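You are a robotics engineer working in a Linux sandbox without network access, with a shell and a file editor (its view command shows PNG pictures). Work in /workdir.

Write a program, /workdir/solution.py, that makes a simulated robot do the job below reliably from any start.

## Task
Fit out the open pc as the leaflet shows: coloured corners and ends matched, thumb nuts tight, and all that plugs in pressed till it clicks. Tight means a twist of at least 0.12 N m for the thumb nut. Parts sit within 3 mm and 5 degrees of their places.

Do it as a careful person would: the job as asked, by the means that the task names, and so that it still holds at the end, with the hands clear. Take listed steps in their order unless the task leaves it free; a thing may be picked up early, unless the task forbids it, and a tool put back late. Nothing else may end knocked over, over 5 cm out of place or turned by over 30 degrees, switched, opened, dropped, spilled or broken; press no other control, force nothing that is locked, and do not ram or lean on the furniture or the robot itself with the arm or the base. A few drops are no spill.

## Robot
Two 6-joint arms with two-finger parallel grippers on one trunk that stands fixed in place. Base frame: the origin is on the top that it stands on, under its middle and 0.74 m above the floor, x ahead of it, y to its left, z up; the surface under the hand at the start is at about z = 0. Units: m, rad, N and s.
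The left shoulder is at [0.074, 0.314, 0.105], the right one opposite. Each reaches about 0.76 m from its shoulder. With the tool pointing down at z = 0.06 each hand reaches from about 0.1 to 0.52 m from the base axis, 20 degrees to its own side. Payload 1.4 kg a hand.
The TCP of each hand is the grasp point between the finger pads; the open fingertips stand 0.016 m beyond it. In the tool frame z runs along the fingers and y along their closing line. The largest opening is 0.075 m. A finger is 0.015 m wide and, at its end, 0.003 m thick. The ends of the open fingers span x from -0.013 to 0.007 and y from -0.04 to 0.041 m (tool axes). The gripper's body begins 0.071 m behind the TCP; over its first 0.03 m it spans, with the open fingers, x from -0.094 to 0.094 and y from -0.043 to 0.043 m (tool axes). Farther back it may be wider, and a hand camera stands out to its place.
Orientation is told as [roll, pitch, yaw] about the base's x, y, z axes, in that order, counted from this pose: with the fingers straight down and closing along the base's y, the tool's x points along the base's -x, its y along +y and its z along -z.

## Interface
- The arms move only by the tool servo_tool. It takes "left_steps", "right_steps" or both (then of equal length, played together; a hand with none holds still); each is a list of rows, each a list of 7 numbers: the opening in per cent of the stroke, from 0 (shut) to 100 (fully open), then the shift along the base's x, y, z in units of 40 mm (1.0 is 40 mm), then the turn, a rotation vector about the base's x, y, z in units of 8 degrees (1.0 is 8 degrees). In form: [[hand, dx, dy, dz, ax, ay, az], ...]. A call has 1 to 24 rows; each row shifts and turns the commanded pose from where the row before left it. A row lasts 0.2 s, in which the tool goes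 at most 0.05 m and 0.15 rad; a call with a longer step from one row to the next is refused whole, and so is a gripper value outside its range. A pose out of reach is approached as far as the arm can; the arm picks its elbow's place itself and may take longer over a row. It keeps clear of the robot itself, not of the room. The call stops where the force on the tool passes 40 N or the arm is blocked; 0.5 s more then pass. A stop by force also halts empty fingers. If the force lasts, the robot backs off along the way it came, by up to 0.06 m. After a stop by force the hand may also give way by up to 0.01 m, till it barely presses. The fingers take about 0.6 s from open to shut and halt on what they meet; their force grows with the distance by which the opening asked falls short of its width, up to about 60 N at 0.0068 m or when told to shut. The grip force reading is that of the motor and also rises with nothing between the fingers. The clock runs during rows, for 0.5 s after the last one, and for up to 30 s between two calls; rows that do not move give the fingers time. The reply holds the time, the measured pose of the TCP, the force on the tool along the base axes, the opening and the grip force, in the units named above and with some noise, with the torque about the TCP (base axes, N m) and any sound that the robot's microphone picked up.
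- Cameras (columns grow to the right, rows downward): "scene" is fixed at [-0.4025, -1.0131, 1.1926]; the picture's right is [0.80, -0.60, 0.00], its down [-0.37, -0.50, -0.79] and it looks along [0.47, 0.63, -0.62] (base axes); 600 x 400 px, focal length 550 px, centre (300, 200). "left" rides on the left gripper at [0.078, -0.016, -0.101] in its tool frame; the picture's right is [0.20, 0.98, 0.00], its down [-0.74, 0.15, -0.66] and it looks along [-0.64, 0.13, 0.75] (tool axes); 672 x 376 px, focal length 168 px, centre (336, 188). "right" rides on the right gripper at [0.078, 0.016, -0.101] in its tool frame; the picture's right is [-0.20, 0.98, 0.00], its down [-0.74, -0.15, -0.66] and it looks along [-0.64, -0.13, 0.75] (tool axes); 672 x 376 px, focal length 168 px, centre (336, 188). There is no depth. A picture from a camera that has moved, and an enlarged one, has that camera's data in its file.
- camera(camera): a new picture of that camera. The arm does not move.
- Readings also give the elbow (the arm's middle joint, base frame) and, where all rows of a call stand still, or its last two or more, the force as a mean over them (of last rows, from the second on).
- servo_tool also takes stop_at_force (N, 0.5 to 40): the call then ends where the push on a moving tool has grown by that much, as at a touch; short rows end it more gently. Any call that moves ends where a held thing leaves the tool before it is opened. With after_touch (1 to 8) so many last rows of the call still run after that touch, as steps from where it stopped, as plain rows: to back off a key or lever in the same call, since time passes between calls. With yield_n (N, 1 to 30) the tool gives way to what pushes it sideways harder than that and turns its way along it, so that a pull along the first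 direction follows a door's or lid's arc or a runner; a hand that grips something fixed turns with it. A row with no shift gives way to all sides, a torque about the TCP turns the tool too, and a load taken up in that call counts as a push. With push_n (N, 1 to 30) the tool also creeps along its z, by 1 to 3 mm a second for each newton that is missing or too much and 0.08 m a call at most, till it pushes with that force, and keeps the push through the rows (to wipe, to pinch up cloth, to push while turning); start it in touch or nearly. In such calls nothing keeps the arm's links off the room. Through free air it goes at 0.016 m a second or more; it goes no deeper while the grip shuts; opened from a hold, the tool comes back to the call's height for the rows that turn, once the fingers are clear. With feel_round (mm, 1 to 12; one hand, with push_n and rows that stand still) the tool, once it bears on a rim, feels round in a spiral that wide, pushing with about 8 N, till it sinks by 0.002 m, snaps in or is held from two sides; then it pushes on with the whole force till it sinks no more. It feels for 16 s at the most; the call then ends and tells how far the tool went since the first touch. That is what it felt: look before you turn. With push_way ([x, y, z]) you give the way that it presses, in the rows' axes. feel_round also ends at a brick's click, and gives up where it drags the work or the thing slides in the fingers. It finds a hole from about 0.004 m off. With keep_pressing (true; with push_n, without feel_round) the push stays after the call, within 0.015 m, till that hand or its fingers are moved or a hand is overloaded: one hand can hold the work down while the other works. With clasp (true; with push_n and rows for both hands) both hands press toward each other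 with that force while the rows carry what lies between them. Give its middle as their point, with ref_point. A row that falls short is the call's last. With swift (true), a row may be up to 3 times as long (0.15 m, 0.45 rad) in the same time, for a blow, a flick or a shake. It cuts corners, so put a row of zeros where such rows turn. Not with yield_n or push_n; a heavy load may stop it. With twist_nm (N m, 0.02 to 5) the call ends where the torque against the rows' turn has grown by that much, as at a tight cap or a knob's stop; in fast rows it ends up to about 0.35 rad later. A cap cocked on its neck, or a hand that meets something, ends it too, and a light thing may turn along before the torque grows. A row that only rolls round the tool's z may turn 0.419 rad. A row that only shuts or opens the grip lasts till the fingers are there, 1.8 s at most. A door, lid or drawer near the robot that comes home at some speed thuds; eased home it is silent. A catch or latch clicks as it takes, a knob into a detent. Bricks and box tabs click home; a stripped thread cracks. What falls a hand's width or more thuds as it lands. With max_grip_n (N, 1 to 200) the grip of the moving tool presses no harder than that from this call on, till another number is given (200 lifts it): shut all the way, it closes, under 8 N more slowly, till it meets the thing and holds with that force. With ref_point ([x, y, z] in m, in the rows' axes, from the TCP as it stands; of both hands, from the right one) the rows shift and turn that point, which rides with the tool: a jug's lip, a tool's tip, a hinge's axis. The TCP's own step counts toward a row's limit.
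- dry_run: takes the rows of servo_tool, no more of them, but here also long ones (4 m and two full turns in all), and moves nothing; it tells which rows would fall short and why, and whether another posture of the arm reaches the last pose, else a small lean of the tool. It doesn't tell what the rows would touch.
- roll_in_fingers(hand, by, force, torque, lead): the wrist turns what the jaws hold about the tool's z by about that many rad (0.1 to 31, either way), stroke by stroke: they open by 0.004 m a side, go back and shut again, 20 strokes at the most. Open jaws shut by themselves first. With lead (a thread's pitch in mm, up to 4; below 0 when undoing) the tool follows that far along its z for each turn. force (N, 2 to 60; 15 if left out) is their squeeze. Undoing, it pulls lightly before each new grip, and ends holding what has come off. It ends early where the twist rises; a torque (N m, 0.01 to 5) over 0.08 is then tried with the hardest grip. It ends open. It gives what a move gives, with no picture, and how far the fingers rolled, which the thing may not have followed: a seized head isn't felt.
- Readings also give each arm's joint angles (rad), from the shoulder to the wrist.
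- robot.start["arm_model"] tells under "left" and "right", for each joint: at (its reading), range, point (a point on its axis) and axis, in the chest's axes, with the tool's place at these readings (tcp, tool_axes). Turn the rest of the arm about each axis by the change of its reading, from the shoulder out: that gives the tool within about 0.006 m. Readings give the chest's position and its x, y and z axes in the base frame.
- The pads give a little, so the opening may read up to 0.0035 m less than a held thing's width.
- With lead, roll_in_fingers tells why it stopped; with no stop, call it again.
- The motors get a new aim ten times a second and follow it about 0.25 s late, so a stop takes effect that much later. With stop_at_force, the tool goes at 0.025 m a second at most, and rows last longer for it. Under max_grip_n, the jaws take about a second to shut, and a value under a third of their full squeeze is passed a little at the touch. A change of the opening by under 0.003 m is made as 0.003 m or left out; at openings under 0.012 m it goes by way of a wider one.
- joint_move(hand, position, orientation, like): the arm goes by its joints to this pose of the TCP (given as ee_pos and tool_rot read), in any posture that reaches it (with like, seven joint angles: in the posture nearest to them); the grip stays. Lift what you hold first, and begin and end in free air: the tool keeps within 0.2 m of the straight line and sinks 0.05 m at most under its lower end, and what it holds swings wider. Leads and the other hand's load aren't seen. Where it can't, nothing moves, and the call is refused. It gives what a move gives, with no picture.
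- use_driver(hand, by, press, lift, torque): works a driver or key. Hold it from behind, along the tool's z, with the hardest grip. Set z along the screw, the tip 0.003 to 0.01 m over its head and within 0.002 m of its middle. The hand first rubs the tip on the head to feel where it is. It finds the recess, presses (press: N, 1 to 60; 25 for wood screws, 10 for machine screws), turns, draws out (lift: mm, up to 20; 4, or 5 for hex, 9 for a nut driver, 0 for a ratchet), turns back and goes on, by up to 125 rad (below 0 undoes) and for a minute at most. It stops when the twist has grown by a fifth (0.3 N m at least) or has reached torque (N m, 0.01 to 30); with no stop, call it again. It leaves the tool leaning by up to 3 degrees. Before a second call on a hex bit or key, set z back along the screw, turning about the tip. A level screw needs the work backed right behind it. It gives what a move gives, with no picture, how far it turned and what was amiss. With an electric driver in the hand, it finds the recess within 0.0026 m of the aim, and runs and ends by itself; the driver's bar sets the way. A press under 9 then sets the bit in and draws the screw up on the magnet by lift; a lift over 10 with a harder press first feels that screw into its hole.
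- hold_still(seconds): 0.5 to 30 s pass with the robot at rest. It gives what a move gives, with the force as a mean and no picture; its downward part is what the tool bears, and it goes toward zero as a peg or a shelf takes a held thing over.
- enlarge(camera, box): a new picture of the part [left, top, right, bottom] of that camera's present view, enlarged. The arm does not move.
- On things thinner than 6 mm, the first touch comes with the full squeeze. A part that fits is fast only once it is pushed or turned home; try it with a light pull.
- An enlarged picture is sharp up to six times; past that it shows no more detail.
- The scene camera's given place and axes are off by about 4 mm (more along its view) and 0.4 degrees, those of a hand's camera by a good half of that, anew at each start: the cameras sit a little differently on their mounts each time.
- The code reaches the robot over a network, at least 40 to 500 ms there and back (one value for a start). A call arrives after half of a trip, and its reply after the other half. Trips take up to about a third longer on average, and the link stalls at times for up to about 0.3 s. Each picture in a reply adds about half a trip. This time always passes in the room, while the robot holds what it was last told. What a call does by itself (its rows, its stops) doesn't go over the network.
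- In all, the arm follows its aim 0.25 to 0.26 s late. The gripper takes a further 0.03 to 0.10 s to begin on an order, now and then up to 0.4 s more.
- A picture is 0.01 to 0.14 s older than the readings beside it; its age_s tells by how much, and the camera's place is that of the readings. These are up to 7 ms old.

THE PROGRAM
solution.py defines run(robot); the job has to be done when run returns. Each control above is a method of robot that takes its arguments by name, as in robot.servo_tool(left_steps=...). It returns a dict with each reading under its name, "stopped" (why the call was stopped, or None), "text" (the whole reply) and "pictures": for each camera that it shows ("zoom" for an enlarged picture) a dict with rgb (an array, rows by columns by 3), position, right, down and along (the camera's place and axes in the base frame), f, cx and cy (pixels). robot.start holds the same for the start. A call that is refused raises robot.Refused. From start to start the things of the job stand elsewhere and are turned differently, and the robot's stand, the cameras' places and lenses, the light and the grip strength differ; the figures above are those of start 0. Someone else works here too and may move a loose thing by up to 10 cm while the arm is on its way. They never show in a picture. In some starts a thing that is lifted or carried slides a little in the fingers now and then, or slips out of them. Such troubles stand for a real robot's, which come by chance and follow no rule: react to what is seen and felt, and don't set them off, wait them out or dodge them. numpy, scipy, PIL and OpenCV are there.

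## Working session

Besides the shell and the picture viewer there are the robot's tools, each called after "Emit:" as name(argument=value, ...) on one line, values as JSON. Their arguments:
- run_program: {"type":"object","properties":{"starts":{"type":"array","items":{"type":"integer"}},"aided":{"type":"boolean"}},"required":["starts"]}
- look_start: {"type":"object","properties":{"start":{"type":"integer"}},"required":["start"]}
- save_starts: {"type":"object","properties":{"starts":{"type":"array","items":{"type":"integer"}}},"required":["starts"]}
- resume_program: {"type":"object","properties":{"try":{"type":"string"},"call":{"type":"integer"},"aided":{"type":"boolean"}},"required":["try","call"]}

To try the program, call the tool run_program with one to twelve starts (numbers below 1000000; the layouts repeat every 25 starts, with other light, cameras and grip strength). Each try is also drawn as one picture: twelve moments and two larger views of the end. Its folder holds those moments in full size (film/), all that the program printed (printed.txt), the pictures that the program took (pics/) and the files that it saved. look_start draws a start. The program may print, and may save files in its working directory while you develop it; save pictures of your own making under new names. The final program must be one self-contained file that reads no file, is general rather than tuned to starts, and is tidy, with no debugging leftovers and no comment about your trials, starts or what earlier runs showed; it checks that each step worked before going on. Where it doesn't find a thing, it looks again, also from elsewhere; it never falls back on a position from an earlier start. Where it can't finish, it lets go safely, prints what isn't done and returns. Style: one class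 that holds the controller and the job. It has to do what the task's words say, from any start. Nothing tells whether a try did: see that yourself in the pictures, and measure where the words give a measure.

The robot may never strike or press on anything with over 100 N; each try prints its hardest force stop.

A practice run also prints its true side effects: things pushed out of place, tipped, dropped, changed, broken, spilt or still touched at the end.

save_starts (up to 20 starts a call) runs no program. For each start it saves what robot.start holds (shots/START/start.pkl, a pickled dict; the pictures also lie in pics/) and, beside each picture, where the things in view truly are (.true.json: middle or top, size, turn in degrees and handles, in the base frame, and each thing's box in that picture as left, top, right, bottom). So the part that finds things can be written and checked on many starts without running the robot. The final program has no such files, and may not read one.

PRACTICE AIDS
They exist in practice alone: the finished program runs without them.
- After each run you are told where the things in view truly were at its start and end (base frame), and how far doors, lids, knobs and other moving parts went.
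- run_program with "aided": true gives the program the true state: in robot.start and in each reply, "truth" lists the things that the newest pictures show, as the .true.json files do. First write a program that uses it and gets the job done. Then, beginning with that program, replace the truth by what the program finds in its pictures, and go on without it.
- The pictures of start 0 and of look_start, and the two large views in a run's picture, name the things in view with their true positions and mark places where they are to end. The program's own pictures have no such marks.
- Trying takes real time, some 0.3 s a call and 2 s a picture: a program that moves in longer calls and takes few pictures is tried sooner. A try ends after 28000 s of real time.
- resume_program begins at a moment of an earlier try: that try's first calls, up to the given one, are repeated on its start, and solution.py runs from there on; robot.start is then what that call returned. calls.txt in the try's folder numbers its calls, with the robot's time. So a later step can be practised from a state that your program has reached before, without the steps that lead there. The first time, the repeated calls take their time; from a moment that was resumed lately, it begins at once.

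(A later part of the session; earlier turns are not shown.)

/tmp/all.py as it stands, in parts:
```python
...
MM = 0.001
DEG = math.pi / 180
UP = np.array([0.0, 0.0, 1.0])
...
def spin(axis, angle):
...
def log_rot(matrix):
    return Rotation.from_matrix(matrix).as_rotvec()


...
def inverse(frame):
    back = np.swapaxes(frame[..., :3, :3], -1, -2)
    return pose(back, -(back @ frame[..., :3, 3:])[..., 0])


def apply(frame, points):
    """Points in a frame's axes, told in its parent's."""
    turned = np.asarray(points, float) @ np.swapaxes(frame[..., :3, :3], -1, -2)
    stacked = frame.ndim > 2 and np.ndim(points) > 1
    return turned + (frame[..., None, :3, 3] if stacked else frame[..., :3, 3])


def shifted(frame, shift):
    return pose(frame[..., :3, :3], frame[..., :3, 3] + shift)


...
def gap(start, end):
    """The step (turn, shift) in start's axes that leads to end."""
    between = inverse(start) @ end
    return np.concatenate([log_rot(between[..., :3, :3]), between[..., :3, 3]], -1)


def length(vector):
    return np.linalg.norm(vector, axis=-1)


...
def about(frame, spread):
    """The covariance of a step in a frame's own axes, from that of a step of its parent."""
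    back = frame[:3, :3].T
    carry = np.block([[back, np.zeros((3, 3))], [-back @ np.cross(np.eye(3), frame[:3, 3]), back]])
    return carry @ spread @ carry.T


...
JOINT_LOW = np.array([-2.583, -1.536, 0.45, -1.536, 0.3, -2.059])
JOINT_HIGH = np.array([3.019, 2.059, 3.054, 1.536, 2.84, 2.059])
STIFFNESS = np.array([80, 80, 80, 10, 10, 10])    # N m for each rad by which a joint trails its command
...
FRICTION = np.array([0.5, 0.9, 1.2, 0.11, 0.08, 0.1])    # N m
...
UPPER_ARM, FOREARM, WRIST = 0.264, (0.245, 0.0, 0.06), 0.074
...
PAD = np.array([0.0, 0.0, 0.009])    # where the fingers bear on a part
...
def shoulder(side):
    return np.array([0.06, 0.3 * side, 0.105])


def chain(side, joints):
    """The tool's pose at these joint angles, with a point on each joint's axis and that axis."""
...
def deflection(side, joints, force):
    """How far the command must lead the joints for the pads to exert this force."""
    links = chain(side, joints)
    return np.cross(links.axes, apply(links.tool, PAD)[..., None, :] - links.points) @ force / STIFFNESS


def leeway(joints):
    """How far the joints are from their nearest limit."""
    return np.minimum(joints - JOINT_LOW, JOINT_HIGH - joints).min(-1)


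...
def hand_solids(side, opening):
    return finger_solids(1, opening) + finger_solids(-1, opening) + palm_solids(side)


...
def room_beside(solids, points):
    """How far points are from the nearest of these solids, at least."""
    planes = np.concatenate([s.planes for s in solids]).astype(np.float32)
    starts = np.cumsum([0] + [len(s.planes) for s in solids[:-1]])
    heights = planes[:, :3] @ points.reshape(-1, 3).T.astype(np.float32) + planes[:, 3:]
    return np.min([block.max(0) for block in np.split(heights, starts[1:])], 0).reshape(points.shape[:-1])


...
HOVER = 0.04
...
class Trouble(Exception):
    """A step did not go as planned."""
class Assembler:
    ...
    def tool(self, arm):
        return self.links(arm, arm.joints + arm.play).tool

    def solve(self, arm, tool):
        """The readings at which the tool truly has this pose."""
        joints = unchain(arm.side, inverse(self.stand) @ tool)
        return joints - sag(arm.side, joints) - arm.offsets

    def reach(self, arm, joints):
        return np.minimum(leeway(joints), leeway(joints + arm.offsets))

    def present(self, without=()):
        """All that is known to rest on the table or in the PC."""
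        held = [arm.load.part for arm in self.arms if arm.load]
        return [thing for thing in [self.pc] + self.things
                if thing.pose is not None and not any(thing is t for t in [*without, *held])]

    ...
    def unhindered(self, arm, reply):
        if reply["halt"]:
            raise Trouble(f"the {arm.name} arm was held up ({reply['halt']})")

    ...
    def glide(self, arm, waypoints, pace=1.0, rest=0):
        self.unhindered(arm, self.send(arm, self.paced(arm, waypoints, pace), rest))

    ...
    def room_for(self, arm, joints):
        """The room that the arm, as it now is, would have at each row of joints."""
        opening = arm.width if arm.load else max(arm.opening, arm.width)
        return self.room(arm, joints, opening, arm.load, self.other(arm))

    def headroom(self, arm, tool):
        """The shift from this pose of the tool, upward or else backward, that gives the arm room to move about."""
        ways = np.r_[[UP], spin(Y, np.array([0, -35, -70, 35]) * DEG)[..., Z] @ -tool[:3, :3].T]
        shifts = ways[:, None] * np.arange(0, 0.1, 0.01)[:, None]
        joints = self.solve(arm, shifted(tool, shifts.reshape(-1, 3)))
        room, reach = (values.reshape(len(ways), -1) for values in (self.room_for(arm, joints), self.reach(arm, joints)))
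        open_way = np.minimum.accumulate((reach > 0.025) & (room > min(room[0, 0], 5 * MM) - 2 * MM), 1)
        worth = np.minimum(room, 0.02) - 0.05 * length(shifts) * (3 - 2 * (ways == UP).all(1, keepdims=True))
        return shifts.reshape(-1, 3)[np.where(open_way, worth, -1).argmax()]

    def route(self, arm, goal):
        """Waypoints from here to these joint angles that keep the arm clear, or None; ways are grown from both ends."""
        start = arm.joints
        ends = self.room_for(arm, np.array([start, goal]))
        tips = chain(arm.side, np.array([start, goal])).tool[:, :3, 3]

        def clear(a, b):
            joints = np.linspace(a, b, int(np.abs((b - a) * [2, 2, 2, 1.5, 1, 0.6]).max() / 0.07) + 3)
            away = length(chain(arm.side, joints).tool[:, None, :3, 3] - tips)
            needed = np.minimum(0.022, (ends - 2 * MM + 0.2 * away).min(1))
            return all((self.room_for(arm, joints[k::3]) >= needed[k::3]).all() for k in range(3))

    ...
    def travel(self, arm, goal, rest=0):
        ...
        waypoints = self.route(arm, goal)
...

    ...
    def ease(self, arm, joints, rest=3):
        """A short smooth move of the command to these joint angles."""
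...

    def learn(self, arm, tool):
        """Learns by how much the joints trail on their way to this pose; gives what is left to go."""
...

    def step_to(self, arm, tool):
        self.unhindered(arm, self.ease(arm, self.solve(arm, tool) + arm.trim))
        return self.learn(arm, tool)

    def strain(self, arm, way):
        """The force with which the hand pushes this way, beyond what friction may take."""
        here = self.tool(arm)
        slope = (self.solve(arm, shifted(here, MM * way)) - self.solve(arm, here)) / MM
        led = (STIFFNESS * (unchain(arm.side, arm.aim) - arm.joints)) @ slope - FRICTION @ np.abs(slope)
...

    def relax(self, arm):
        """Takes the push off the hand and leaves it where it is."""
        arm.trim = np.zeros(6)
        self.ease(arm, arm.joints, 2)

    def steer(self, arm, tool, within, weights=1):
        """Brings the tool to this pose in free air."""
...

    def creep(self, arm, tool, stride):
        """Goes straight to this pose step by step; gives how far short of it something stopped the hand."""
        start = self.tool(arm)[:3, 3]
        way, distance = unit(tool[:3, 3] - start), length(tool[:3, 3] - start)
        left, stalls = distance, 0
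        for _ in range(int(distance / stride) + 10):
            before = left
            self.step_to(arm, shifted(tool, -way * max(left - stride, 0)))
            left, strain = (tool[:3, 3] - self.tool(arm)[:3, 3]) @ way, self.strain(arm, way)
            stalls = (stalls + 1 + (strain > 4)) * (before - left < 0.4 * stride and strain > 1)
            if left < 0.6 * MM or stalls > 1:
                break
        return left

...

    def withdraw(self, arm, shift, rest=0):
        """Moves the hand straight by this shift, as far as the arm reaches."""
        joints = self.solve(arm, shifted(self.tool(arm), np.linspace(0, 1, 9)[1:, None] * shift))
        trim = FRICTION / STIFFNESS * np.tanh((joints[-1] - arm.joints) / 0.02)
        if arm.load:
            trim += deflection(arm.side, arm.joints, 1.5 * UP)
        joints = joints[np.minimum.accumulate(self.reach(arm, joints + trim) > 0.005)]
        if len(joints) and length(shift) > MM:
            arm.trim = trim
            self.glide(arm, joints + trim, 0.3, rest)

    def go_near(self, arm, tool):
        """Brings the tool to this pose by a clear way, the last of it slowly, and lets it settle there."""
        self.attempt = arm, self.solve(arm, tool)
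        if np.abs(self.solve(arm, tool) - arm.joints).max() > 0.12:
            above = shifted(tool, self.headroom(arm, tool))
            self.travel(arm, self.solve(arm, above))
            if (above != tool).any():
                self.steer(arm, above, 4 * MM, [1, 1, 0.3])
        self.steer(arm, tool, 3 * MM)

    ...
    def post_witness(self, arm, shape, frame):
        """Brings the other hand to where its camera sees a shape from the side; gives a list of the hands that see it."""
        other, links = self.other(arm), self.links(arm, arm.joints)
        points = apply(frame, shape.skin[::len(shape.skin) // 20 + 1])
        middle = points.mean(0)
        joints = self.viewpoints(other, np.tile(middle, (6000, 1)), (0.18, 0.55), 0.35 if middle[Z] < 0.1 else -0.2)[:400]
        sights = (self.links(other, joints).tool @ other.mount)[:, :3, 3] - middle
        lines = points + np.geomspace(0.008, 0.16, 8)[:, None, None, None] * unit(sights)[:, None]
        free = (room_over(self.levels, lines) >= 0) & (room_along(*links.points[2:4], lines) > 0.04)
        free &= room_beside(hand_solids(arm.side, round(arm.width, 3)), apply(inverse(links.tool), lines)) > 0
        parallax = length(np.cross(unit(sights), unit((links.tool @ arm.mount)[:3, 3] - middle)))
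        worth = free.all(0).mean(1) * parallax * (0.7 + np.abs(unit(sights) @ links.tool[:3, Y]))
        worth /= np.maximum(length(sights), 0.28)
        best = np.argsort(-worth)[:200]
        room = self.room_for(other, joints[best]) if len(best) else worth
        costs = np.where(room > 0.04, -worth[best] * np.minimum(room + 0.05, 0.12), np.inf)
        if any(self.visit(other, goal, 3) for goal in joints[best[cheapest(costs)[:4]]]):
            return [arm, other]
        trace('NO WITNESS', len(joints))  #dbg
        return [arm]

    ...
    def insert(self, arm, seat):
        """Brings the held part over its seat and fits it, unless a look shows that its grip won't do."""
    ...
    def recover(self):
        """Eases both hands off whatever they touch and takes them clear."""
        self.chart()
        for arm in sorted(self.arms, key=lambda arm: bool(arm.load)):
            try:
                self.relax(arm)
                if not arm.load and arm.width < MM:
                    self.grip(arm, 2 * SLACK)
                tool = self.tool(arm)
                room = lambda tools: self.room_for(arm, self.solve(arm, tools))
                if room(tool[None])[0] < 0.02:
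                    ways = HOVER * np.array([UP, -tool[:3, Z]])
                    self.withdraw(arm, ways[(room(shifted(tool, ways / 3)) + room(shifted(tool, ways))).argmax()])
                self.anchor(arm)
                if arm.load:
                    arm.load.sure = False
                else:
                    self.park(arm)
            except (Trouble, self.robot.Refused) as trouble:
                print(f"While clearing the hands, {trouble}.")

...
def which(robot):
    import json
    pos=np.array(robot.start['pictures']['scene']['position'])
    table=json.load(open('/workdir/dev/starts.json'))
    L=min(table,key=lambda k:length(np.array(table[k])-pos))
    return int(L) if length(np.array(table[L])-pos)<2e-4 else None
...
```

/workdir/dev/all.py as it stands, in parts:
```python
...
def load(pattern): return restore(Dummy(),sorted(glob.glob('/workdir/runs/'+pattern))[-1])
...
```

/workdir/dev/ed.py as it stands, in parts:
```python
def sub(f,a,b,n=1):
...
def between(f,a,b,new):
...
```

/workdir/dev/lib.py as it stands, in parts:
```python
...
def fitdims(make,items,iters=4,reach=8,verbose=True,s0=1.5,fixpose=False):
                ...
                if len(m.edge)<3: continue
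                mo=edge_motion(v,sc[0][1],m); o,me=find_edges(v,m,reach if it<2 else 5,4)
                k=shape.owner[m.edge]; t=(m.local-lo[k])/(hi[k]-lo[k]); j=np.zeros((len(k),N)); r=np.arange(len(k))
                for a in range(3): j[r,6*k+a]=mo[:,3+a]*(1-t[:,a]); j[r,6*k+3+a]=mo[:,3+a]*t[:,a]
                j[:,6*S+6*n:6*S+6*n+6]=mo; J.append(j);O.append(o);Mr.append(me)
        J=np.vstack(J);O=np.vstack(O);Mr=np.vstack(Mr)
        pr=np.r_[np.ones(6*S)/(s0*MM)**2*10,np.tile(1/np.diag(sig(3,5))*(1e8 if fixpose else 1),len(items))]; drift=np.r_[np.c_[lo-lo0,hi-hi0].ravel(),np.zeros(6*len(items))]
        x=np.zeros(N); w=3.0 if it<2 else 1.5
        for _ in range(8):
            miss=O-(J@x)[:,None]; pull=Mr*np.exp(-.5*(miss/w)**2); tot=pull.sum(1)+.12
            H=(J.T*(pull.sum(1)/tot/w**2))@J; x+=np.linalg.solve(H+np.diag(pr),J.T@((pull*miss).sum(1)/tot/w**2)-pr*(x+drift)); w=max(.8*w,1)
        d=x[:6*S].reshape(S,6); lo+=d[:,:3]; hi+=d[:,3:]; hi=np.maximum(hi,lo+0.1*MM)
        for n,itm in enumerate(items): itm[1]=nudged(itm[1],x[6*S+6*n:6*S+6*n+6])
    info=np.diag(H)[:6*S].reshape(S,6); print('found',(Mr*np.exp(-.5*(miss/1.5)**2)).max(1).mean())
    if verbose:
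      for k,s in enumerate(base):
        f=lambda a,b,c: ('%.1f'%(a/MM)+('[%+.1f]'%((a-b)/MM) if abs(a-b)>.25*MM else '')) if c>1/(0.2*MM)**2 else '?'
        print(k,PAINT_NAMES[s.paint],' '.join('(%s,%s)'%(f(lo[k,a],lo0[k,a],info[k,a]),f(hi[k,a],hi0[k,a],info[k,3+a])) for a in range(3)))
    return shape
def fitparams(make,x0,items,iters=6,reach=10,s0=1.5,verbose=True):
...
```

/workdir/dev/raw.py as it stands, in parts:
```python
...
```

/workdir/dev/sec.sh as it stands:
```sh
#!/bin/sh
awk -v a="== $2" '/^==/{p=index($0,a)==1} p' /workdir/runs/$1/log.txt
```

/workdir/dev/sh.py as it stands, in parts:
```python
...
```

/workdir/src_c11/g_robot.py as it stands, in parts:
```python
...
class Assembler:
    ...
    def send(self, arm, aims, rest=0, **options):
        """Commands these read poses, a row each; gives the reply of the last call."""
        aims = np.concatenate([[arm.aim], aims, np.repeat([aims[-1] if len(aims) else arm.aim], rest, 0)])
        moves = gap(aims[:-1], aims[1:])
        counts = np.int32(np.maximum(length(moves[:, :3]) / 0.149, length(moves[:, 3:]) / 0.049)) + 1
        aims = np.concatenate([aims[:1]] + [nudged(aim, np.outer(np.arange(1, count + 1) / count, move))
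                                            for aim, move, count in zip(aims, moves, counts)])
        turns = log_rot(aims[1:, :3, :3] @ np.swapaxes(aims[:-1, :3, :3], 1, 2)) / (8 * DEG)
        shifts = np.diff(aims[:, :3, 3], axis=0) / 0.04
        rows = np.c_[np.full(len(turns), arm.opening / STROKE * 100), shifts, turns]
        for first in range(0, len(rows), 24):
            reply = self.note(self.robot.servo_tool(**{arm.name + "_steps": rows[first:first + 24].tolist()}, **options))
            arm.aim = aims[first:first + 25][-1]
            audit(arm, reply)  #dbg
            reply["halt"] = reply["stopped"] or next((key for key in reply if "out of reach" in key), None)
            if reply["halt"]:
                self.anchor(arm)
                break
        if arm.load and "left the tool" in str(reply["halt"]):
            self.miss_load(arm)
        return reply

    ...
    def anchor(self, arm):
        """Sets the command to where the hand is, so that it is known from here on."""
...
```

```bash
cd /workdir; python3 dev/sh.py 043_start40 659 688 723 873  >/dev/null; sh dev/sec.sh 043_start40 2.3 | cut -c1-150 | sed -n 10,30p; python3 dev/raw.py 043_start40 664 722 "[12.6,7.1,29.8]" | cut -c1-170 | head -50
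```

```text
[644] offer found 0.72 [ 0.  -0.2  0.1  1.1 -0.5  0.7]
[652] load thumb nut views 1 found 0.25 width 15.1 [ 0.2  1.3  0.1 -0.8 -0.2  2. ]
[652] plan thumb nut holds [1] ends [0.5 0.5] cost 0.5 left insert
[658]    register left found 0.43 [ 0.1 -0.  -0.3] [ 0.1 -1.8 -0.9]
[659]    register right found 0.45 [-0.1  0.1 -0.3] [-0.1 -1.1 -0.8]
[659] load thumb nut views 2 found 0.32 width 15.1 [-4.9 -8.9 -1.8  2.2 -0.8 -1.8]
[662]    register left found 0.42 [-0.2  0.2 -0.3] [ 2.8 -2.3 -2.1]
[663]    register right found 0.45 [-0.1  0.1 -0.3] [-0.3 -1.1 -0.7]
[663] load thumb nut views 2 found 0.19 width 15.1 [ 0.4 -2.5  0.2 -0.2 -0.4 -0.5]
[686] touch [-0.3  0.5 -0.  -1.2 -1.1 -0.8] F [-1.1  1.3  7.5] 
[687]    register left found 0.43 [ 0.   0.  -0.5] [3.6 0.1 0.1]
[688]    register right found 0.48 [-0.1  0.1 -0.3] [-0.5 -1.1 -0.5]
[688] load thumb nut views 2 found 0.27 width 15.1 [ 0.7 -1.6  0.4  1.3 -0.9 -1.9]
[688]   seen [-1.2 -0.8 -0.  -2.6 -3.4  3.7] height 3.8 peck [0. 0.]
[702] touch [ 0.3  0.2 -0.2 -0.1  1.4 14.2] F [-1.  -2.1  7.3] 
[703]    register left found 0.45 [-0.1  0.1 -0.6] [ 2.9 -1.4 -0.3]
[704]    register right found 0.50 [-0.1  0.1 -0.2] [-0.7 -0.7 -0.3]
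[704] load thumb nut views 2 found 0.23 width 15.1 [ 0.1 -0.9  0.1 -0.   0.1  0.3]
[704]   seen [ 0.3 -0.9 -0.3  1.8  1.9 13.6] height 13.7 peck [0. 0.]
[721] touch [ 0.3  0.3  0.2 -0.6  0.7 13.5] F [ 0.8 -1.9  8.7] 
[722]    register left found 0.45 [-0.1  0.  -0.5] [ 3.5 -0.5  0. ]
664 L [ 5.2 10.7 25.3] lead [ 4 -4 -2  6  6 10] q [18 85  2 42 65 92] F [ 1.  -1.9  0.1]
665 L [ 3.1 10.6 25.8] lead [ 2 -5 -5  7  4  6] q [23 79 10 40 65 97] F [ 1.2 -1.2 -0.6]
666 L [ 3.  11.  26.1] lead [ 2 -7 -7  6  3  4] q [22 78 10 42 65 97] F [ 1.6 -1.  -1.6]
667 L [ 3.2 10.9 26.5] lead [ 1 -9 -6  4  1  2] q [22 79  7 44 65 97] F [ 0.4  0.  -1.4]
668 L [ 3.7 10.3 29. ] lead [ 0 -2 -9  7 -1  0] q [22 69 11 39 65 97] F [1.4 0.  0.2]
669 L [ 3.8 10.2 29. ] lead [ -1   3 -11   9  -2  -3] q [22 70 10 39 65 97] F [-0.1 -0.3  0.7]
670 L [ 4.4 10.4 29.1] lead [ 0  3 -4  3 -4 -5] q [20 75  1 46 65 97] F [-2.   1.6  0.1]
671 L [ 4.4  9.1 28.1] lead [ 0  8 -1  3  1  3] q [19 75  2 42 58 88] F [-0.2  0.1 -0.1]
672 L [ 3.5 11.2 25. ] lead [-1 11 -9  5  2  8] q [19 76 16 36 61 88] F [-1.   0.1  0.3]
673 L [ 3.5 11.4 24.9] lead [-1 14 -2 -7  3  8] q [19 78 14 37 61 93] F [-1.   1.7  0.3]
674 L [ 4.  11.4 24.8] lead [ -1  17   2 -15   2   9] q [19 78 14 35 63 93] F [-1.7 -1.   2.8]
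675 L [ 4.4 11.  24.6] lead [ -1  21   6 -20   2   9] q [19 78 14 32 63 95] F [ 0.2 -0.7  3.7]
676 L [ 4.7 11.  24.5] lead [ -2  23   9 -25  -1   9] q [19 79 15 30 66 95] F [-0.2 -1.1  3.9]
677 L [ 4.8 11.3 24.6] lead [ -8  28   3 -23 -18   5] q [25 77 25 23 80 99] F [-0.7 -0.6  5.5]
678 L [ 4.6 11.4 24.2] lead [-10  30   2 -26 -32  -1] q [24 80 24 25 80  2] F [-1.   0.3  4.1]
679 L [ 4.9 13.8 14.1] lead [  0  15  -4 -18 -27  -4] q [12 97 29 14 61 99] F [-1.5  1.6  2.6]
680 L [ 4.6 12.8 13.9] lead [  1  12  15 -41 -30  -7] q [16 95 34  7 65 99] F [ 0.5 -0.3  5.3]
681 L [ 4.2 12.5 13.6] lead [  0  24   1 -34 -40  -5] q [21 79 63 81 73 93] F [ 0.  -1.6  5.4]
682 L [ 4.2 12.6 13.3] lead [  1  29  -2 -37 -47  -2] q [21 83 58 86 73 92] F [-1.9  2.2  4.1]
683 L [ 3.8 12.1 13.1] lead [  1  34  -7 -38 -55  -3] q [22 83 59 85 72 95] F [-0.8  1.5  4.6]
684 L [ 3.6 12.  13.1] lead [  0  35  -4 -48 -63  -7] q [23 89 50 93 72 99] F [-1.4  3.1  5.4]
685 L [ 3.8 12.3 12.9] lead [  1  36  -2 -55 -69  -6] q [21 89 50 93 70 95] F [-0.9  0.5  6.8]
686 L [ 4.  12.5 12.8] lead [  1  35   3 -66 -76  -9] q [21 91 47 96 71 97] F [-1.1  1.3  7.5]
689 L [ 4.7 13.8 14.6] lead [  0   3  -3  -1 -10   0] q [21 88 50 97 80 97] F [ 0.3 -1.1  1.7]
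690 L [ 6.3 14.1 30.6] lead [  1  -4 -10  10  11   2] q [19 72 14 42 87 95] F [ 0.5  0.3 -0.5]
691 L [ 5.7  9.9 30.3] lead [ 4  2 -8  3 14  5] q [28 71 15 30 89  9] F [ 0.1  0.  -1.1]
692 L [ 4.9  6.4 27.8] lead [ 2  9 -5  4 12  2] q [35 75 19 18 89 16] F [-0.6  0.5  0.5]
693 L [ 5.2  6.9 25.2] lead [ 2 10 -2  5  7  1] q [35 82 20 15 91 16] F [-1.2 -0.2  0.3]
694 L [ 5.4  7.4 25.1] lead [ 2 11  1  4  2  1] q [34 82 20 16 91 14] F [ 0.6 -0.1  2.6]
695 L [ 5.4  7.6 24.9] lead [-1 16 -3 10 -7  3] q [35 80 28 10 96 12] F [-0.5 -0.7  1.3]
696 L [ 5.6  7.9 24.8] lead [ -1  16  -2  10 -16   4] q [35 83 24 14 96 12] F [-1.4  2.   1.1]
697 L [ 5.4  7.9 24.7] lead [ -2  17  -2  10 -24   5] q [35 83 24 15 96 12] F [-1.1 -0.1  2.5]
698 L [ 5.6  7.8 24.6] lead [ -4  21  -1   8 -32   5] q [35 83 24 14 96 12] F [-0.4 -1.4  3.7]
699 L [ 5.5  7.9 24.5] lead [ -5  24   1   4 -37   2] q [34 84 22 15 93 14] F [-1.1 -0.6  3.9]
700 L [ 5.3  8.  24. ] lead [ -7  20  13  -9 -42   1] q [33 91 13 25 91 14] F [-0.4 -0.7  4.1]
701 L [ 5.4  7.9 23.9] lead [ -9  18  22 -19 -47  -1] q [33 90 14 23 91 14] F [ 0.1 -2.4  5.9]
702 L [ 5.6  7.8 23.6] lead [-10  25  21 -17 -49   1] q [32 81 26  9 89 11] F [-1.  -2.1  7.3]
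705 L [ 6.3  8.3 25.1] lead [ 0  6 -7  6 -7  4] q [32 75 33  4 96  7] F [-0.9  0.1  0. ]
706 L [ 7.   9.1 30.4] lead [ 1 -9 -9  9 11  1] q [32 73 19 23  3  7] F [ 0.5  0.5 -1.1]
707 L [ 7.5  9.7 31.7] lead [ 1  5 -4  6  8  6] q [34 73 21 22 14 16] F [-0.5 -1.   0.8]
708 L [ 6.1 10.9 26.4] lead [ 2  8 -7  7  1  9] q [35 81 31 16 12 18] F [-0.3  1.3  1.2]
709 L [ 6.2 10.2 25.6] lead [ 2 11 -9 10 -6  7] q [36 82 31 12 12 23] F [ 0.1 -1.6  1.7]
710 L [ 5.9  9.9 25.6] lead [  2  14 -10  10 -13   6] q [37 83 31 14 12 23] F [ 0.1 -0.3  1.3]
711 L [ 5.7  9.8 25.6] lead [  2  15  -9   8 -21   5] q [37 85 28 18 12 23] F [-0.2  1.   0.3]
712 L [ 5.8  9.8 25.4] lead [  2   9   1  -2 -26   4] q [37 91 19 26 10 23] F [ 0.4 -0.8  3.3]
713 L [ 5.9 10.  25.2] lead [  3   5   9 -10 -32   1] q [36 92 19 25 10 25] F [ 0.9 -1.8  2.1]
714 L [ 5.8  9.7 25. ] lead [  0   4  17 -21 -40  -3] q [37 92 21 23 12 25] F [ 1.1 -1.9  4.1]
715 L [ 6.2 10.4 24.6] lead [  1  17   5 -11 -44   2] q [35 77 42  2 10 16] F [0.  0.4 3.8]
716 L [ 6.3 10.3 24.4] lead [  1  27  -3  -5 -48   5] q [34 76 42  0  8 16] F [-0.4 -1.   4.7]
717 L [ 6.2 10.7 24.2] lead [  0  29   0 -11 -52   5] q [33 84 33 11  8 19] F [-1.2  1.5  5. ]
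```

View /tmp/b.png

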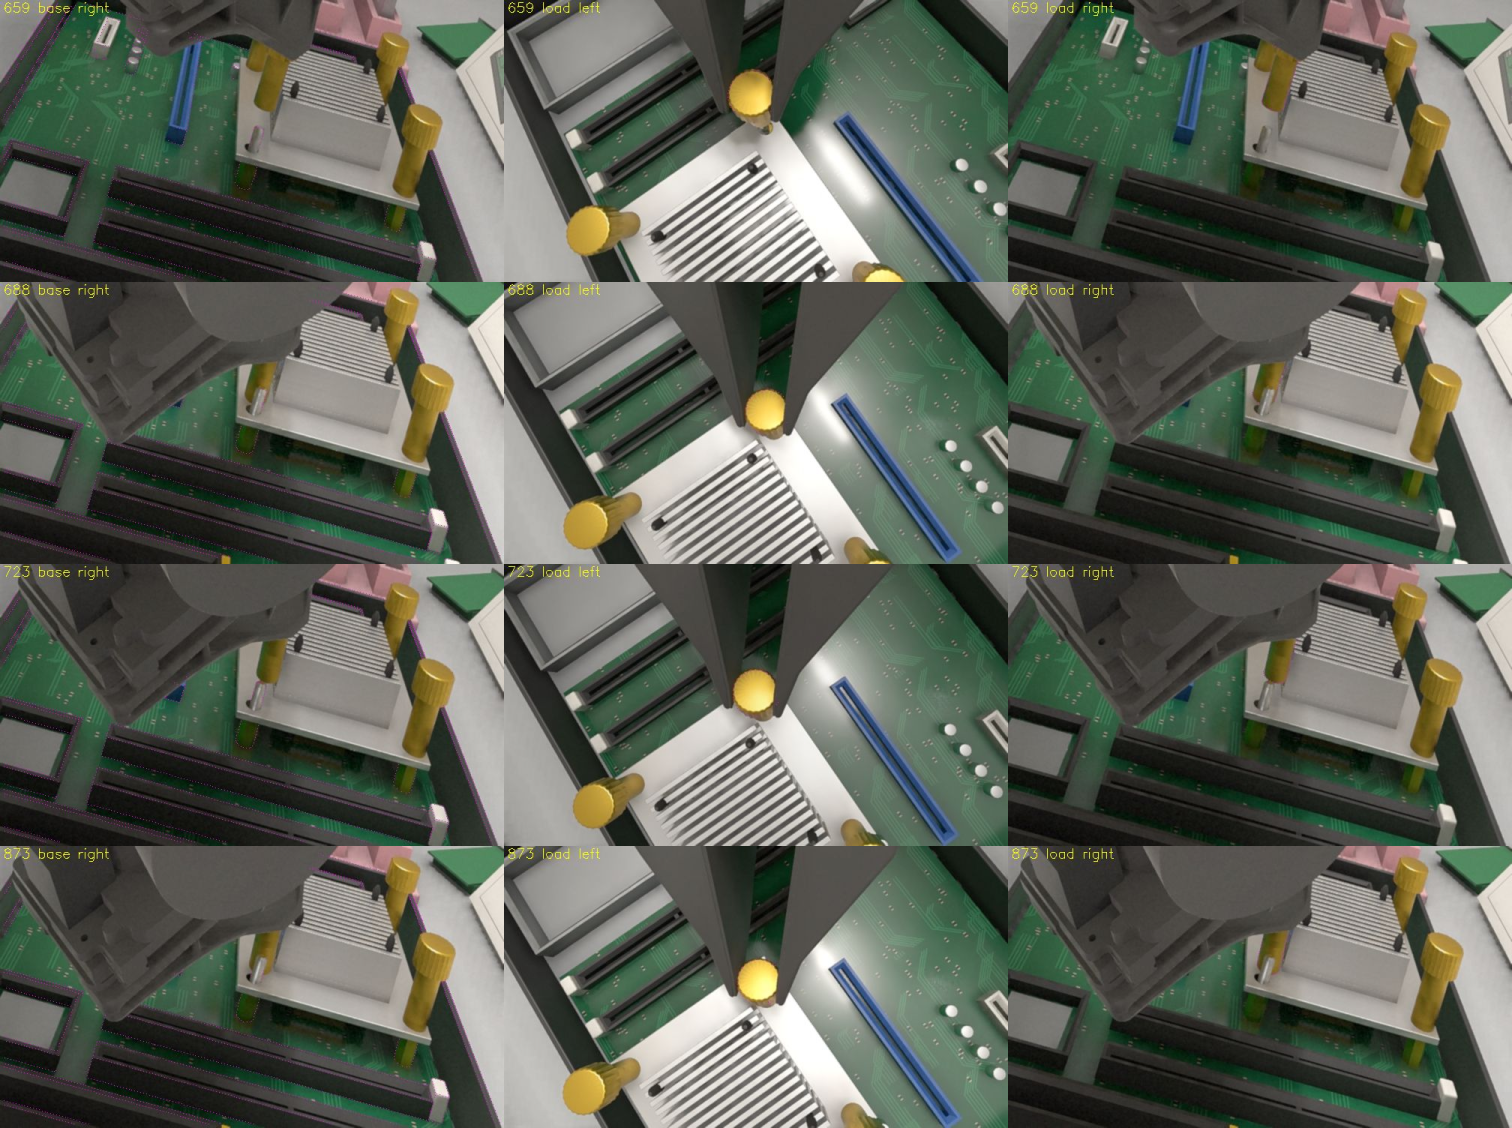

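```bash
cd /workdir; cat > /tmp/e1.py <<'E'
import sys; sys.path.insert(0,'/workdir/dev')
from ed import *
sub('e_arm.py','''    """How far the joints are from their nearest limit."""
    return np.minimum(joints - JOINT_LOW, JOINT_HIGH - joints).min(-1)
''','''    """How far the joints are from their nearest limit, and from bringing the wrist over the shoulder."""
    upper, lower, hand = np.moveaxis(np.cumsum(joints[..., 1:4], -1), -1, 0)
    out = UPPER_ARM * np.sin(upper) + FOREARM[X] * np.sin(lower) - FOREARM[Z] * np.cos(lower) + WRIST * np.sin(hand)
    return np.minimum(np.minimum(joints - JOINT_LOW, JOINT_HIGH - joints).min(-1), 4 * (out - 0.015))
''')
sub('g_robot.py','''    def present(self''','''    def nearest(self, arm, tools):
        """The readings within the joints' limits that put the pads where these poses have them, the hand turned if need be."""
        low = np.minimum(JOINT_LOW + 0.03 - np.minimum(arm.offsets, 0), arm.joints)
        high = np.maximum(JOINT_HIGH - 0.03 - np.maximum(arm.offsets, 0), arm.joints)
        joints = np.clip(self.solve(arm, tools), low, high)
        for _ in range(4):
            links, reached = chain(arm.side, joints), self.links(arm, joints).tool
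            levers = np.cross(links.axes, apply(links.tool, PAD)[:, None] - links.points)
            slopes = np.concatenate([0.03 * links.axes, levers], -1) * ((low < joints) & (joints < high))[..., None]
            turns = log_rot(tools[:, :3, :3] @ np.swapaxes(reached[:, :3, :3], 1, 2))
            misses = np.c_[0.03 * turns, apply(tools, PAD) - apply(reached, PAD)][..., None]
            step = np.linalg.solve(slopes @ np.swapaxes(slopes, 1, 2) + 1e-5 * np.eye(6), slopes @ misses)
            joints = np.clip(joints + step[..., 0], low, high)
        return joints

    def present(self''')
between('g_robot.py','    def headroom','    def route','''    def headroom(self, arm, tool):
        """The shift from this pose of the tool, upward or else backward, that gives the arm room to move about."""
        ways = np.r_[[UP], spin(Y, np.array([0, -35, -70, 35]) * DEG)[..., Z] @ -tool[:3, :3].T]
        shifts = (ways[:, None] * np.arange(0, 0.1, 0.01)[:, None]).reshape(-1, 3)
        joints = self.nearest(arm, shifted(tool, shifts))
        turned = length(gap(tool, self.links(arm, joints).tool)[:, :3])
        room = self.room_for(arm, joints)
        open_way = np.minimum.accumulate(((self.reach(arm, joints) > -0.01) & (room > min(room[0], 5 * MM) - 2 * MM)).reshape(len(ways), -1), 1)
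        worth = np.minimum(room, 0.02) - 0.05 * (3 * length(shifts) - 2 * shifts[:, Z] * ~shifts[:, :2].any(1)) - 0.02 * turned
        return shifts[np.where(open_way.ravel(), worth, -1).argmax()]

''')
sub('g_robot.py','''            return all((self.room_for''','''            if leeway(joints).min() < min(leeway(np.array([a, b])).min(), 0.05) - 0.01:
                return False
            return all((self.room_for''')
between('k_work.py','    def step_to','    def relax','''    def step_to(self, arm, tool):
        joints = self.solve(arm, tool)
        if self.reach(arm, joints) < 0:
            raise Trouble(f"the {arm.name} arm is at the end of its reach")
        self.unhindered(arm, self.ease(arm, np.clip(joints + arm.trim, JOINT_LOW, JOINT_HIGH)))
        return self.learn(arm, tool)

''')
sub('k_work.py','''            left, strain = (tool[:3, 3] - self.tool(arm)[:3, 3]) @ way, self.strain(arm, way)
            stalls = (stalls + 1 + (strain > 4)) * (before - left < 0.4 * stride and strain > 1)
''','''            left, strain = (tool[:3, 3] - self.tool(arm)[:3, 3]) @ way, -arm.force @ way - 4 * length(way[:2])
            stalls = (stalls + 1 + (strain > 5.5)) * (before - left < 0.4 * stride and strain > 2.5)
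''')
between('k_work.py','    def withdraw','    def go_near','''    def withdraw(self, arm, shift, rest=0):
        """Moves the hand straight by this shift; it turns where the arm can't keep it as it is."""
        if length(shift) > MM:
            joints = self.nearest(arm, shifted(self.tool(arm), np.linspace(0, 1, 9)[1:, None] * shift))
            arm.trim = FRICTION / STIFFNESS * np.tanh((joints[-1] - arm.joints) / 0.02)
            if arm.load:
                arm.trim += deflection(arm.side, arm.joints, 1.5 * UP)
            self.glide(arm, np.clip(joints + arm.trim, JOINT_LOW, JOINT_HIGH), 0.3, rest)

''')
sub('k_work.py','''            above = shifted(tool, self.headroom(arm, tool))
            self.travel(arm, self.solve(arm, above))
            if (above != tool).any():
                self.steer(arm, above, 4 * MM, [1, 1, 0.3])
''','''            shift = self.headroom(arm, tool)
            above = self.nearest(arm, shifted(tool, shift[None]))[0]
            self.travel(arm, above)
            if shift.any():
                self.steer(arm, self.links(arm, above).tool, 4 * MM, [1, 1, 0.3])
''')
sub('n_job.py',"room = lambda tools: self.room_for(arm, self.solve(arm, tools))","room = lambda tools: self.room_for(arm, self.nearest(arm, tools))")
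sub('l_look.py','''        free &= room_beside(hand_solids(arm.side, round(arm.width, 3)), apply(inverse(links.tool), lines)) > 0
''','''        tool = frame @ inverse(arm.load.pose) if arm.load else links.tool
        free &= room_beside(hand_solids(arm.side, round(arm.width, 3)), apply(inverse(tool), lines)) > 0
''')
E
python3 /tmp/e1.py; python3 - <<'E'
import json,glob
t=json.load(open('/workdir/dev/starts.json'))
for r in glob.glob('/workdir/runs/04[23]_start*'):
    t[r.split('start')[1]]=json.load(open(r+'/pics/000_scene.json'))['position']
json.dump(t,open('/workdir/dev/starts.json','w'))
E
cat dev/all.py | head -20; cat > /tmp/t1.py <<'E'
exec(open('/workdir/dev/all.py').read())
np.set_printoptions(precision=3,suppress=True)
def rad(q): return 0.02+UPPER_ARM*np.sin(q[1])+0.245*np.cos(q[1]+q[2]-np.pi/2)+0.06*np.sin(q[1]+q[2]-np.pi/2)-WRIST*np.sin(q[1]+q[2]+q[3]-np.pi)
for s,n,k in ((26,589,0),(26,897,1),(26,1796,0),(31,774,0),(34,1834,0),(39,1085,1)):
    a=load('043_start%d/state_%04d_trouble.pkl'%(s,n)); x=a.arms[k]; q=x.joints
    t=a.tool(x); h=a.headroom(x,t)
    tools=shifted(t,np.linspace(0,1,4)[:,None]*0.06*UP); J=a.nearest(x,tools); R=a.links(x,J).tool
    print(s,'leeway %.3f'%leeway(q),'rad %.3f'%rad(q),'headroom',h,'room',a.room_for(x,J)*1e3,'miss',length(apply(R,PAD)-apply(tools,PAD))*1e3,'turn',length(gap(tools,R)[:,:3])/DEG)
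E
./mk.sh exp/full.py; python3 /tmp/t1.py; grep -n "def apply" -A8 src/a_head.py;  grep -n "def shifted" -A6 src/a_head.py; grep -n "def prepare" -A16 src/*.py; grep -n "def sketch" -A22 src/*.py;  grep -n "def read_layers" -A16 src/*.py
```

```text
import glob,sys,pickle,json,os,time
exec(compile(''.join(open(f).read() for f in sorted(glob.glob(os.environ.get('SRC','/workdir/src')+'/*.py')))+open('/workdir/exp/dev.py').read(),'/tmp/all.py','exec'))
open('/tmp/all.py','w').write(''.join(open(f).read() for f in sorted(glob.glob(os.environ.get('SRC','/workdir/src')+'/*.py')))+open('/workdir/exp/dev.py').read())
class Dummy: start=None; Refused=Exception
def load(pattern): return restore(Dummy(),sorted(glob.glob('/workdir/runs/'+pattern))[-1])
def draw(view,scene,most=3000,im=None,gamma=0.7,spacing=3,col=(255,0,255)):
    im=(255*(view.rgb/255.)**gamma).astype(np.uint8) if im is None else im
    for p in outline(view,[(s,inverse(view.pose)@f) for s,f in scene],most,spacing).pixels: im[int(p[1]),int(p[0])]=col
    return im
def grid(ims,cols=3,name='/tmp/b.png',sc=1):
    ims=list(ims)
    while len(ims)%cols: ims.append(0*ims[0])
    im=np.vstack([np.hstack(ims[i:i+cols]) for i in range(0,len(ims),cols)])
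    cv2.imwrite(name,(im if sc==1 else cv2.resize(im,None,fx=sc,fy=sc,interpolation=cv2.INTER_AREA))[...,::-1])
def truth(start):
    T=[]
    for f in glob.glob(f'/workdir/shots/{start%25}/pics/*.true.json'):
        T+=[t for t in json.load(open(f))['things'] if not any(u['name']==t['name'] and u['centre']==t['centre'] for u in T)]
    return T
def check(a,start):
26 leeway -0.115 rad 0.006 headroom [0. 0. 0.] room [ 98.605 112.433 126.043 139.495] miss [0. 0. 0. 0.] turn [0. 0. 0. 0.]
26 leeway 0.116 rad 0.502 headroom [0. 0. 0.] room [42.402 56.898 68.79  82.823] miss [0.    0.42  0.716 0.746] turn [0.    1.25  3.379 5.403]
26 leeway 0.146 rad 0.518 headroom [0.   0.   0.04] room [-12.689   6.342  24.419  31.409] miss [0.    0.    0.    0.057] turn [0.    0.    0.    1.003]
31 leeway 0.012 rad 0.475 headroom [0. 0. 0.] room [-7.047  6.175 21.64  65.132] miss [ 0.     0.084  0.171 19.775] turn [ 0.004  1.878  3.861 50.413]
34 leeway 0.020 rad 0.415 headroom [0.   0.   0.03] room [ 1.001 14.71  24.136 34.072] miss [0.    0.183 0.372 0.566] turn [ 0.008  3.283  6.687 10.195]
39 leeway -0.130 rad 0.002 headroom [0. 0. 0.] room [115.131 129.202 143.152 157.059] miss [0. 0. 0. 0.] turn [0. 0. 0. 0.]
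59:def apply(frame, points):
60-    """Points in a frame's axes, told in its parent's."""
61-    turned = np.asarray(points, float) @ np.swapaxes(frame[..., :3, :3], -1, -2)
62-    stacked = frame.ndim > 2 and np.ndim(points) > 1
63-    return turned + (frame[..., None, :3, 3] if stacked else frame[..., :3, 3])
64-
65-
66-def shifted(frame, shift):
67-    return pose(frame[..., :3, :3], frame[..., :3, 3] + shift)
66:def shifted(frame, shift):
67-    return pose(frame[..., :3, :3], frame[..., :3, 3] + shift)
68-
69-
70-def level(frame):
71-    """The frame set upright on the table."""
72-    return pose(spin(Z, math.atan2(frame[Y, X], frame[X, X])), frame[:3, 3] * [1, 1, 0])
src/i_find.py:20:    def prepare(self, views, without=()):
src/i_find.py-21-        """Gives each view a sketch in which the known things are entered."""
src/i_find.py-22-        for view in views:
src/i_find.py-23-            view.sketch = sketch(view)
src/i_find.py-24-            cover(view.sketch, view.own + self.scene(without) + [(fixtures_shape(), np.eye(4))])
src/i_find.py-25-        return views
src/i_find.py-26-
src/i_find.py-27-    def find_leaflets(self, views):
src/i_find.py-28-        """Finds the leaflet behind the PC and its neighbour."""
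src/i_find.py-29-        shape = leaflet_shape()
src/i_find.py-30-        for beside in (0, -0.665):
src/i_find.py-31-            guess = self.pc.pose @ pose(position=[0.17, beside, 0])
src/i_find.py-32-            foot = apply(guess, [[x, y, 1.7 * x] for x in (0, 0.04) for y in np.linspace(-0.25 - beside / 2, 0.25, 5)])
src/i_find.py-33-            best = sorted(views, key=lambda view: -shown(view, foot))[:8]
src/i_find.py-34-            seen = max((fit(best, shape, guess @ pose(position=[x, y, 0]), doubt([0.2, 0.5, 1.2], [7, 9, 0.3]),
src/i_find.py-35-                            self.scene(), 3, 60) for x in np.linspace(-0.03, 0.03, 4) for y in np.linspace(-0.04, 0.04, 5)),
src/i_find.py-36-                       key=lambda result: result.found)
src/d_vision2.py:44:def sketch(view, step=2):
src/d_vision2.py-45-    """A coarse version of a view: its tones, the run of its edges, and the depth of what is known in it."""
src/d_vision2.py-46-    tone = tones(cv2.GaussianBlur(view.rgb, (0, 0), 0.4 * step).astype(np.float32), view.white)
src/d_vision2.py-47-    dx, dy = (cv2.Sobel(tone, -1, *order, scale=step / 16) for order in ((1, 0), (0, 1)))
src/d_vision2.py-48-    xx, yy, xy = (dx * dx).sum(2), (dy * dy).sum(2), (dx * dy).sum(2)
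src/d_vision2.py-49-    field = np.dstack([yy - xx, -2 * xy, xx + yy]) / (xx + yy + 0.04 ** 2)[..., None]
src/d_vision2.py-50-    size = view.size // step
src/d_vision2.py-51-    tone, field = (cv2.resize(image, tuple(size), interpolation=cv2.INTER_AREA) for image in (tone, field))
src/d_vision2.py-52-    spread = cv2.GaussianBlur(field, (0, 0), 1.6)
src/d_vision2.py-53-    layers = np.dstack([tone, spread[..., :2] / (spread[..., 2:] + 0.12), np.full(size[::-1], 9, np.float32)])
src/d_vision2.py-54-    plain = (likeness(tone, PAINT_NAMES.index("table")) > 0.5) & (field[..., 2] < 0.25)
src/d_vision2.py-55-    return Record(pose=view.pose, f=view.f / step, centre=view.centre / step, size=size, plain=plain,
src/d_vision2.py-56-                  odd=~plain, layers=layers.astype(np.float16))
src/d_vision2.py-57-
src/d_vision2.py-58-
src/d_vision2.py-59-def cover(view, scene):
src/d_vision2.py-60-    """Enters known things into a sketch's depth, and strikes the pixels that have their colours off the odd ones."""
src/d_vision2.py-61-    pixels = pixel_grid(view.size, 2)
src/d_vision2.py-62-    hit = cast(view, [(shape, inverse(view.pose) @ frame) for shape, frame in scene], pixels.reshape(-1, 2))
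src/d_vision2.py-63-    depth = np.minimum(hit.depth, 9).reshape(pixels.shape[:2]).astype(np.float32)
src/d_vision2.py-64-    depth = cv2.resize(depth, tuple(view.size), interpolation=cv2.INTER_NEAREST)
src/d_vision2.py-65-    paints = cv2.resize(np.uint8(hit.paint.reshape(pixels.shape[:2])), tuple(view.size), interpolation=cv2.INTER_NEAREST)
src/d_vision2.py-66-    front = cv2.dilate(np.uint8(depth < view.layers[..., 5]), np.ones((5, 5))) > 0
src/d_vision2.py:73:def read_layers(view, local):
src/d_vision2.py-74-    """A sketch's layers behind points in the camera's axes, their pixels, and whether they show."""
src/d_vision2.py-75-    pixels = local[..., :2] / np.maximum(local[..., 2:], np.float32(1e-3)) * np.float32(view.f) + np.float32(view.centre)
src/d_vision2.py-76-    column, row = (np.clip(pixels[..., k], 0, view.size[k] - 1).astype(np.int32) for k in (0, 1))
src/d_vision2.py-77-    values = view.layers.reshape(-1, 6).take(row * view.size[0] + column, 0).astype(np.float32)
src/d_vision2.py-78-    inside = (np.abs(pixels[..., 0] - column) < 1) & (np.abs(pixels[..., 1] - row) < 1)
src/d_vision2.py-79-    return values, pixels, inside & (local[..., 2] < values[..., 5] + 0.008) & (local[..., 2] > 0.02)
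src/d_vision2.py-80-
src/d_vision2.py-81-
src/d_vision2.py-82-def unhidden(view, points):
src/d_vision2.py-83-    """The share of these points that lie in a view and behind nothing that its sketch knows."""
src/d_vision2.py-84-    return read_layers(view.sketch, apply(inverse(view.pose), points))[2].mean()
src/d_vision2.py-85-
src/d_vision2.py-86-
src/d_vision2.py-87-def resemblance(views, shape, frames, most=4):
src/d_vision2.py-88-    """How well the shape at each of these poses matches the best placed sketches, from 0 to 1."""
src/d_vision2.py-89-    middles = apply(frames, shape.middle)
```

```bash
cd /workdir; cat > /tmp/e1.py <<'E'
import sys; sys.path.insert(0,'/workdir/dev')
from ed import *
between('g_robot.py','        for _ in range(4):\n            links, reached','    def present','''        for _ in range(8):
            links, reached = chain(arm.side, joints), self.links(arm, joints).tool
            levers = np.cross(links.axes, apply(links.tool, PAD)[:, None] - links.points)
            slopes = np.concatenate([0.03 * links.axes, levers], -1) * ((low < joints) & (joints < high))[..., None]
            turns = log_rot(tools[:, :3, :3] @ np.swapaxes(reached[:, :3, :3], 1, 2))
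            misses = np.c_[0.03 * turns, apply(tools, PAD) - apply(reached, PAD)][..., None]
            step = np.linalg.solve(slopes @ np.swapaxes(slopes, 1, 2) + 1e-4 * np.eye(6), slopes @ misses)[..., 0]
            joints = np.clip(joints + step / np.maximum(length(step) / 0.1, 1)[:, None], low, high)
        return joints

''')
sub('g_robot.py','''        open_way = np.minimum.accumulate(((self.reach(arm, joints) > -0.01) & (room > min(room[0], 5 * MM) - 2 * MM)).reshape(len(ways), -1), 1)
''','''        passable = (self.reach(arm, joints) > -0.01) & (room > min(2 * room[0], room[0], 5 * MM) - 2 * MM)
        open_way = np.minimum.accumulate(passable.reshape(len(ways), -1), 1)
''')
E
python3 /tmp/e1.py; python3 /tmp/t1.py
```

```text
26 leeway -0.115 rad 0.006 headroom [0. 0. 0.] room [ 98.605 112.433 126.043 139.495] miss [0. 0. 0. 0.] turn [0. 0. 0. 0.]
26 leeway 0.116 rad 0.502 headroom [0. 0. 0.] room [42.402 56.898 68.789 82.822] miss [0.    0.42  0.715 0.745] turn [0.    1.25  3.38  5.403]
26 leeway 0.146 rad 0.518 headroom [0.   0.   0.04] room [-12.689   6.342  24.419  31.409] miss [0.    0.    0.    0.057] turn [0.    0.    0.    1.003]
31 leeway 0.012 rad 0.475 headroom [0. 0. 0.] room [-7.047  6.175 21.64  64.957] miss [ 0.     0.084  0.171 19.988] turn [ 0.004  1.878  3.861 50.241]
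34 leeway 0.020 rad 0.415 headroom [0.   0.   0.03] room [ 1.001 14.71  24.136 34.072] miss [0.    0.183 0.372 0.566] turn [ 0.008  3.283  6.687 10.195]
39 leeway -0.130 rad 0.002 headroom [0. 0. 0.] room [115.131 129.202 143.152 157.059] miss [0. 0. 0. 0.] turn [0. 0. 0. 0.]
```

```bash
cd /workdir; cat > /tmp/t3.py <<'E'
exec(open('/workdir/dev/all.py').read())
np.set_printoptions(precision=3,suppress=True)
a=load('043_start31/state_0774_trouble.pkl'); x=a.arms[0]
t=a.tool(x); tools=shifted(t,np.arange(10)[:,None]*0.01*UP)
print(x.offsets); print(a.solve(x,tools)); J=a.nearest(x,tools); print(J); print(a.reach(x,J)); print(a.room_for(x,J))
E
python3 /tmp/t3.py
```

```text
[-0.015  0.01   0.009  0.034  0.02   0.074]
[[ 0.911  0.953  0.829  1.524  2.194 -1.482]
 [ 0.91   0.956  0.784  1.566  2.194 -1.483]
 [ 0.91   0.962  0.732  1.611  2.194 -1.483]
 [ 0.91   0.973  0.671  1.661  2.194 -1.483]
 [ 0.91   0.991  0.597  1.717  2.194 -1.483]
 [ 0.909  1.021  0.499  1.785  2.194 -1.484]
 [ 0.909  1.094  0.314  1.897  2.194 -1.484]
 [ 0.909  1.117  0.231  1.956  2.194 -1.484]
 [ 0.909  1.1    0.231  1.973  2.194 -1.485]
 [ 0.908  1.083  0.231  1.99   2.194 -1.485]]
[[ 0.911  0.953  0.829  1.524  2.194 -1.482]
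 [ 0.911  0.927  0.836  1.524  2.197 -1.494]
 [ 0.912  0.901  0.842  1.524  2.2   -1.506]
 [ 0.913  0.876  0.846  1.524  2.204 -1.519]
 [ 0.913  0.852  0.849  1.524  2.208 -1.532]
 [ 0.914  0.829  0.851  1.524  2.212 -1.545]
 [ 0.827  0.929  0.48   1.524  2.001 -0.934]
 [ 0.828  0.907  0.48   1.524  2.001 -0.951]
 [ 0.83   0.885  0.48   1.524  2.003 -0.969]
 [ 0.832  0.864  0.48   1.524  2.006 -0.991]]
[-0.022 -0.022 -0.022 -0.022 -0.022 -0.022 -0.022 -0.022 -0.022 -0.022]
[-0.007  0.003  0.006  0.013  0.022  0.03   0.065  0.073  0.081  0.09 ]
```

```bash
cd /workdir; cat > /tmp/e1.py <<'E'
import sys; sys.path.insert(0,'/workdir/dev')
from ed import *
between('g_robot.py','    def nearest','    def present','''    def displaced(self, arm, tool, shifts):
        """The readings that carry the pads from this pose by each shift; the hand turns where a joint is at its limit."""
        start, tools = self.solve(arm, tool), shifted(tool, shifts)
        low = np.minimum(JOINT_LOW + 0.03 - np.minimum(arm.offsets, 0), start)
        high = np.maximum(JOINT_HIGH - 0.03 - np.maximum(arm.offsets, 0), start)
        joints = np.tile(start, (len(shifts), 1))
        for _ in range(10):
            links, reached = chain(arm.side, joints), self.links(arm, joints).tool
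            levers = np.cross(links.axes, apply(links.tool, PAD)[:, None] - links.points)
            slopes = np.concatenate([0.03 * links.axes, levers], -1)
            turns = log_rot(tools[:, :3, :3] @ np.swapaxes(reached[:, :3, :3], 1, 2))
            misses = np.c_[0.03 * turns, apply(tools, PAD) - apply(reached, PAD)][..., None]
            for _ in range(3):
                step = np.linalg.solve(slopes @ np.swapaxes(slopes, 1, 2) + 1e-5 * np.eye(6), slopes @ misses)[..., 0]
                slopes[np.where(step < 0, joints <= low, joints >= high)] = 0
            joints = np.clip(joints + step / np.maximum(length(step) / 0.15, 1)[:, None], low, high)
        return joints

''')
sub('g_robot.py','self.nearest(arm, shifted(tool, shifts))','self.displaced(arm, tool, shifts)')
sub('g_robot.py','(self.reach(arm, joints) > -0.01) & (room','(leeway(joints) > min(leeway(joints[0]), 0) - 0.01) & (room')
sub('k_work.py','self.nearest(arm, shifted(self.tool(arm), np.linspace(0, 1, 9)[1:, None] * shift))','self.displaced(arm, self.tool(arm), np.linspace(0, 1, 9)[1:, None] * shift)')
sub('k_work.py','self.nearest(arm, shifted(tool, shift[None]))[0]','self.displaced(arm, tool, shift[None])[0]')
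between('n_job.py','                room = lambda tools','                self.anchor(arm)','''                room = lambda shifts: self.room_for(arm, self.displaced(arm, tool, shifts))
                if self.room_for(arm, arm.joints[None])[0] < 0.02:
                    ways = HOVER * np.array([UP, -tool[:3, Z]])
                    self.withdraw(arm, ways[(room(ways / 3) + room(ways)).argmax()])
''')
E
python3 /tmp/e1.py; sed -i 's/tools=shifted(t,np.linspace(0,1,4)\[:,None\]\*0.06\*UP); J=a.nearest(x,tools)/S=np.linspace(0,1,4)[:,None]*0.09*UP; tools=shifted(t,S); J=a.displaced(x,t,S)/' /tmp/t1.py; python3 /tmp/t1.py
```

```text
26 leeway -0.115 rad 0.006 headroom [0. 0. 0.] room [ 98.604 118.054 137.061 155.744] miss [0.    0.01  0.023 0.038] turn [0.    0.061 0.138 0.24 ]
26 leeway 0.116 rad 0.502 headroom [0. 0. 0.] room [ 42.402  62.495  82.822 105.941] miss [0.    0.601 0.745 0.35 ] turn [0.    2.318 5.403 8.416]
26 leeway 0.146 rad 0.518 headroom [0.   0.   0.04] room [-12.689  14.773  31.409  35.253] miss [0.    0.    0.057 0.192] turn [0.    0.    1.003 3.391]
31 leeway 0.012 rad 0.475 headroom [0.   0.   0.04] room [-7.046 13.411 39.78  69.986] miss [0.    0.127 0.262 0.405] turn [0.    2.853 5.934 9.202]
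34 leeway 0.020 rad 0.415 headroom [0.   0.   0.03] room [ 1.002 24.    34.072 45.448] miss [0.    0.277 0.566 0.859] turn [ 0.     4.963 10.188 15.593]
39 leeway -0.130 rad 0.002 headroom [0. 0. 0.] room [115.131 136.322 157.307 178.38 ] miss [0.    0.003 0.009 0.019] turn [0.    0.117 0.245 0.382]
```

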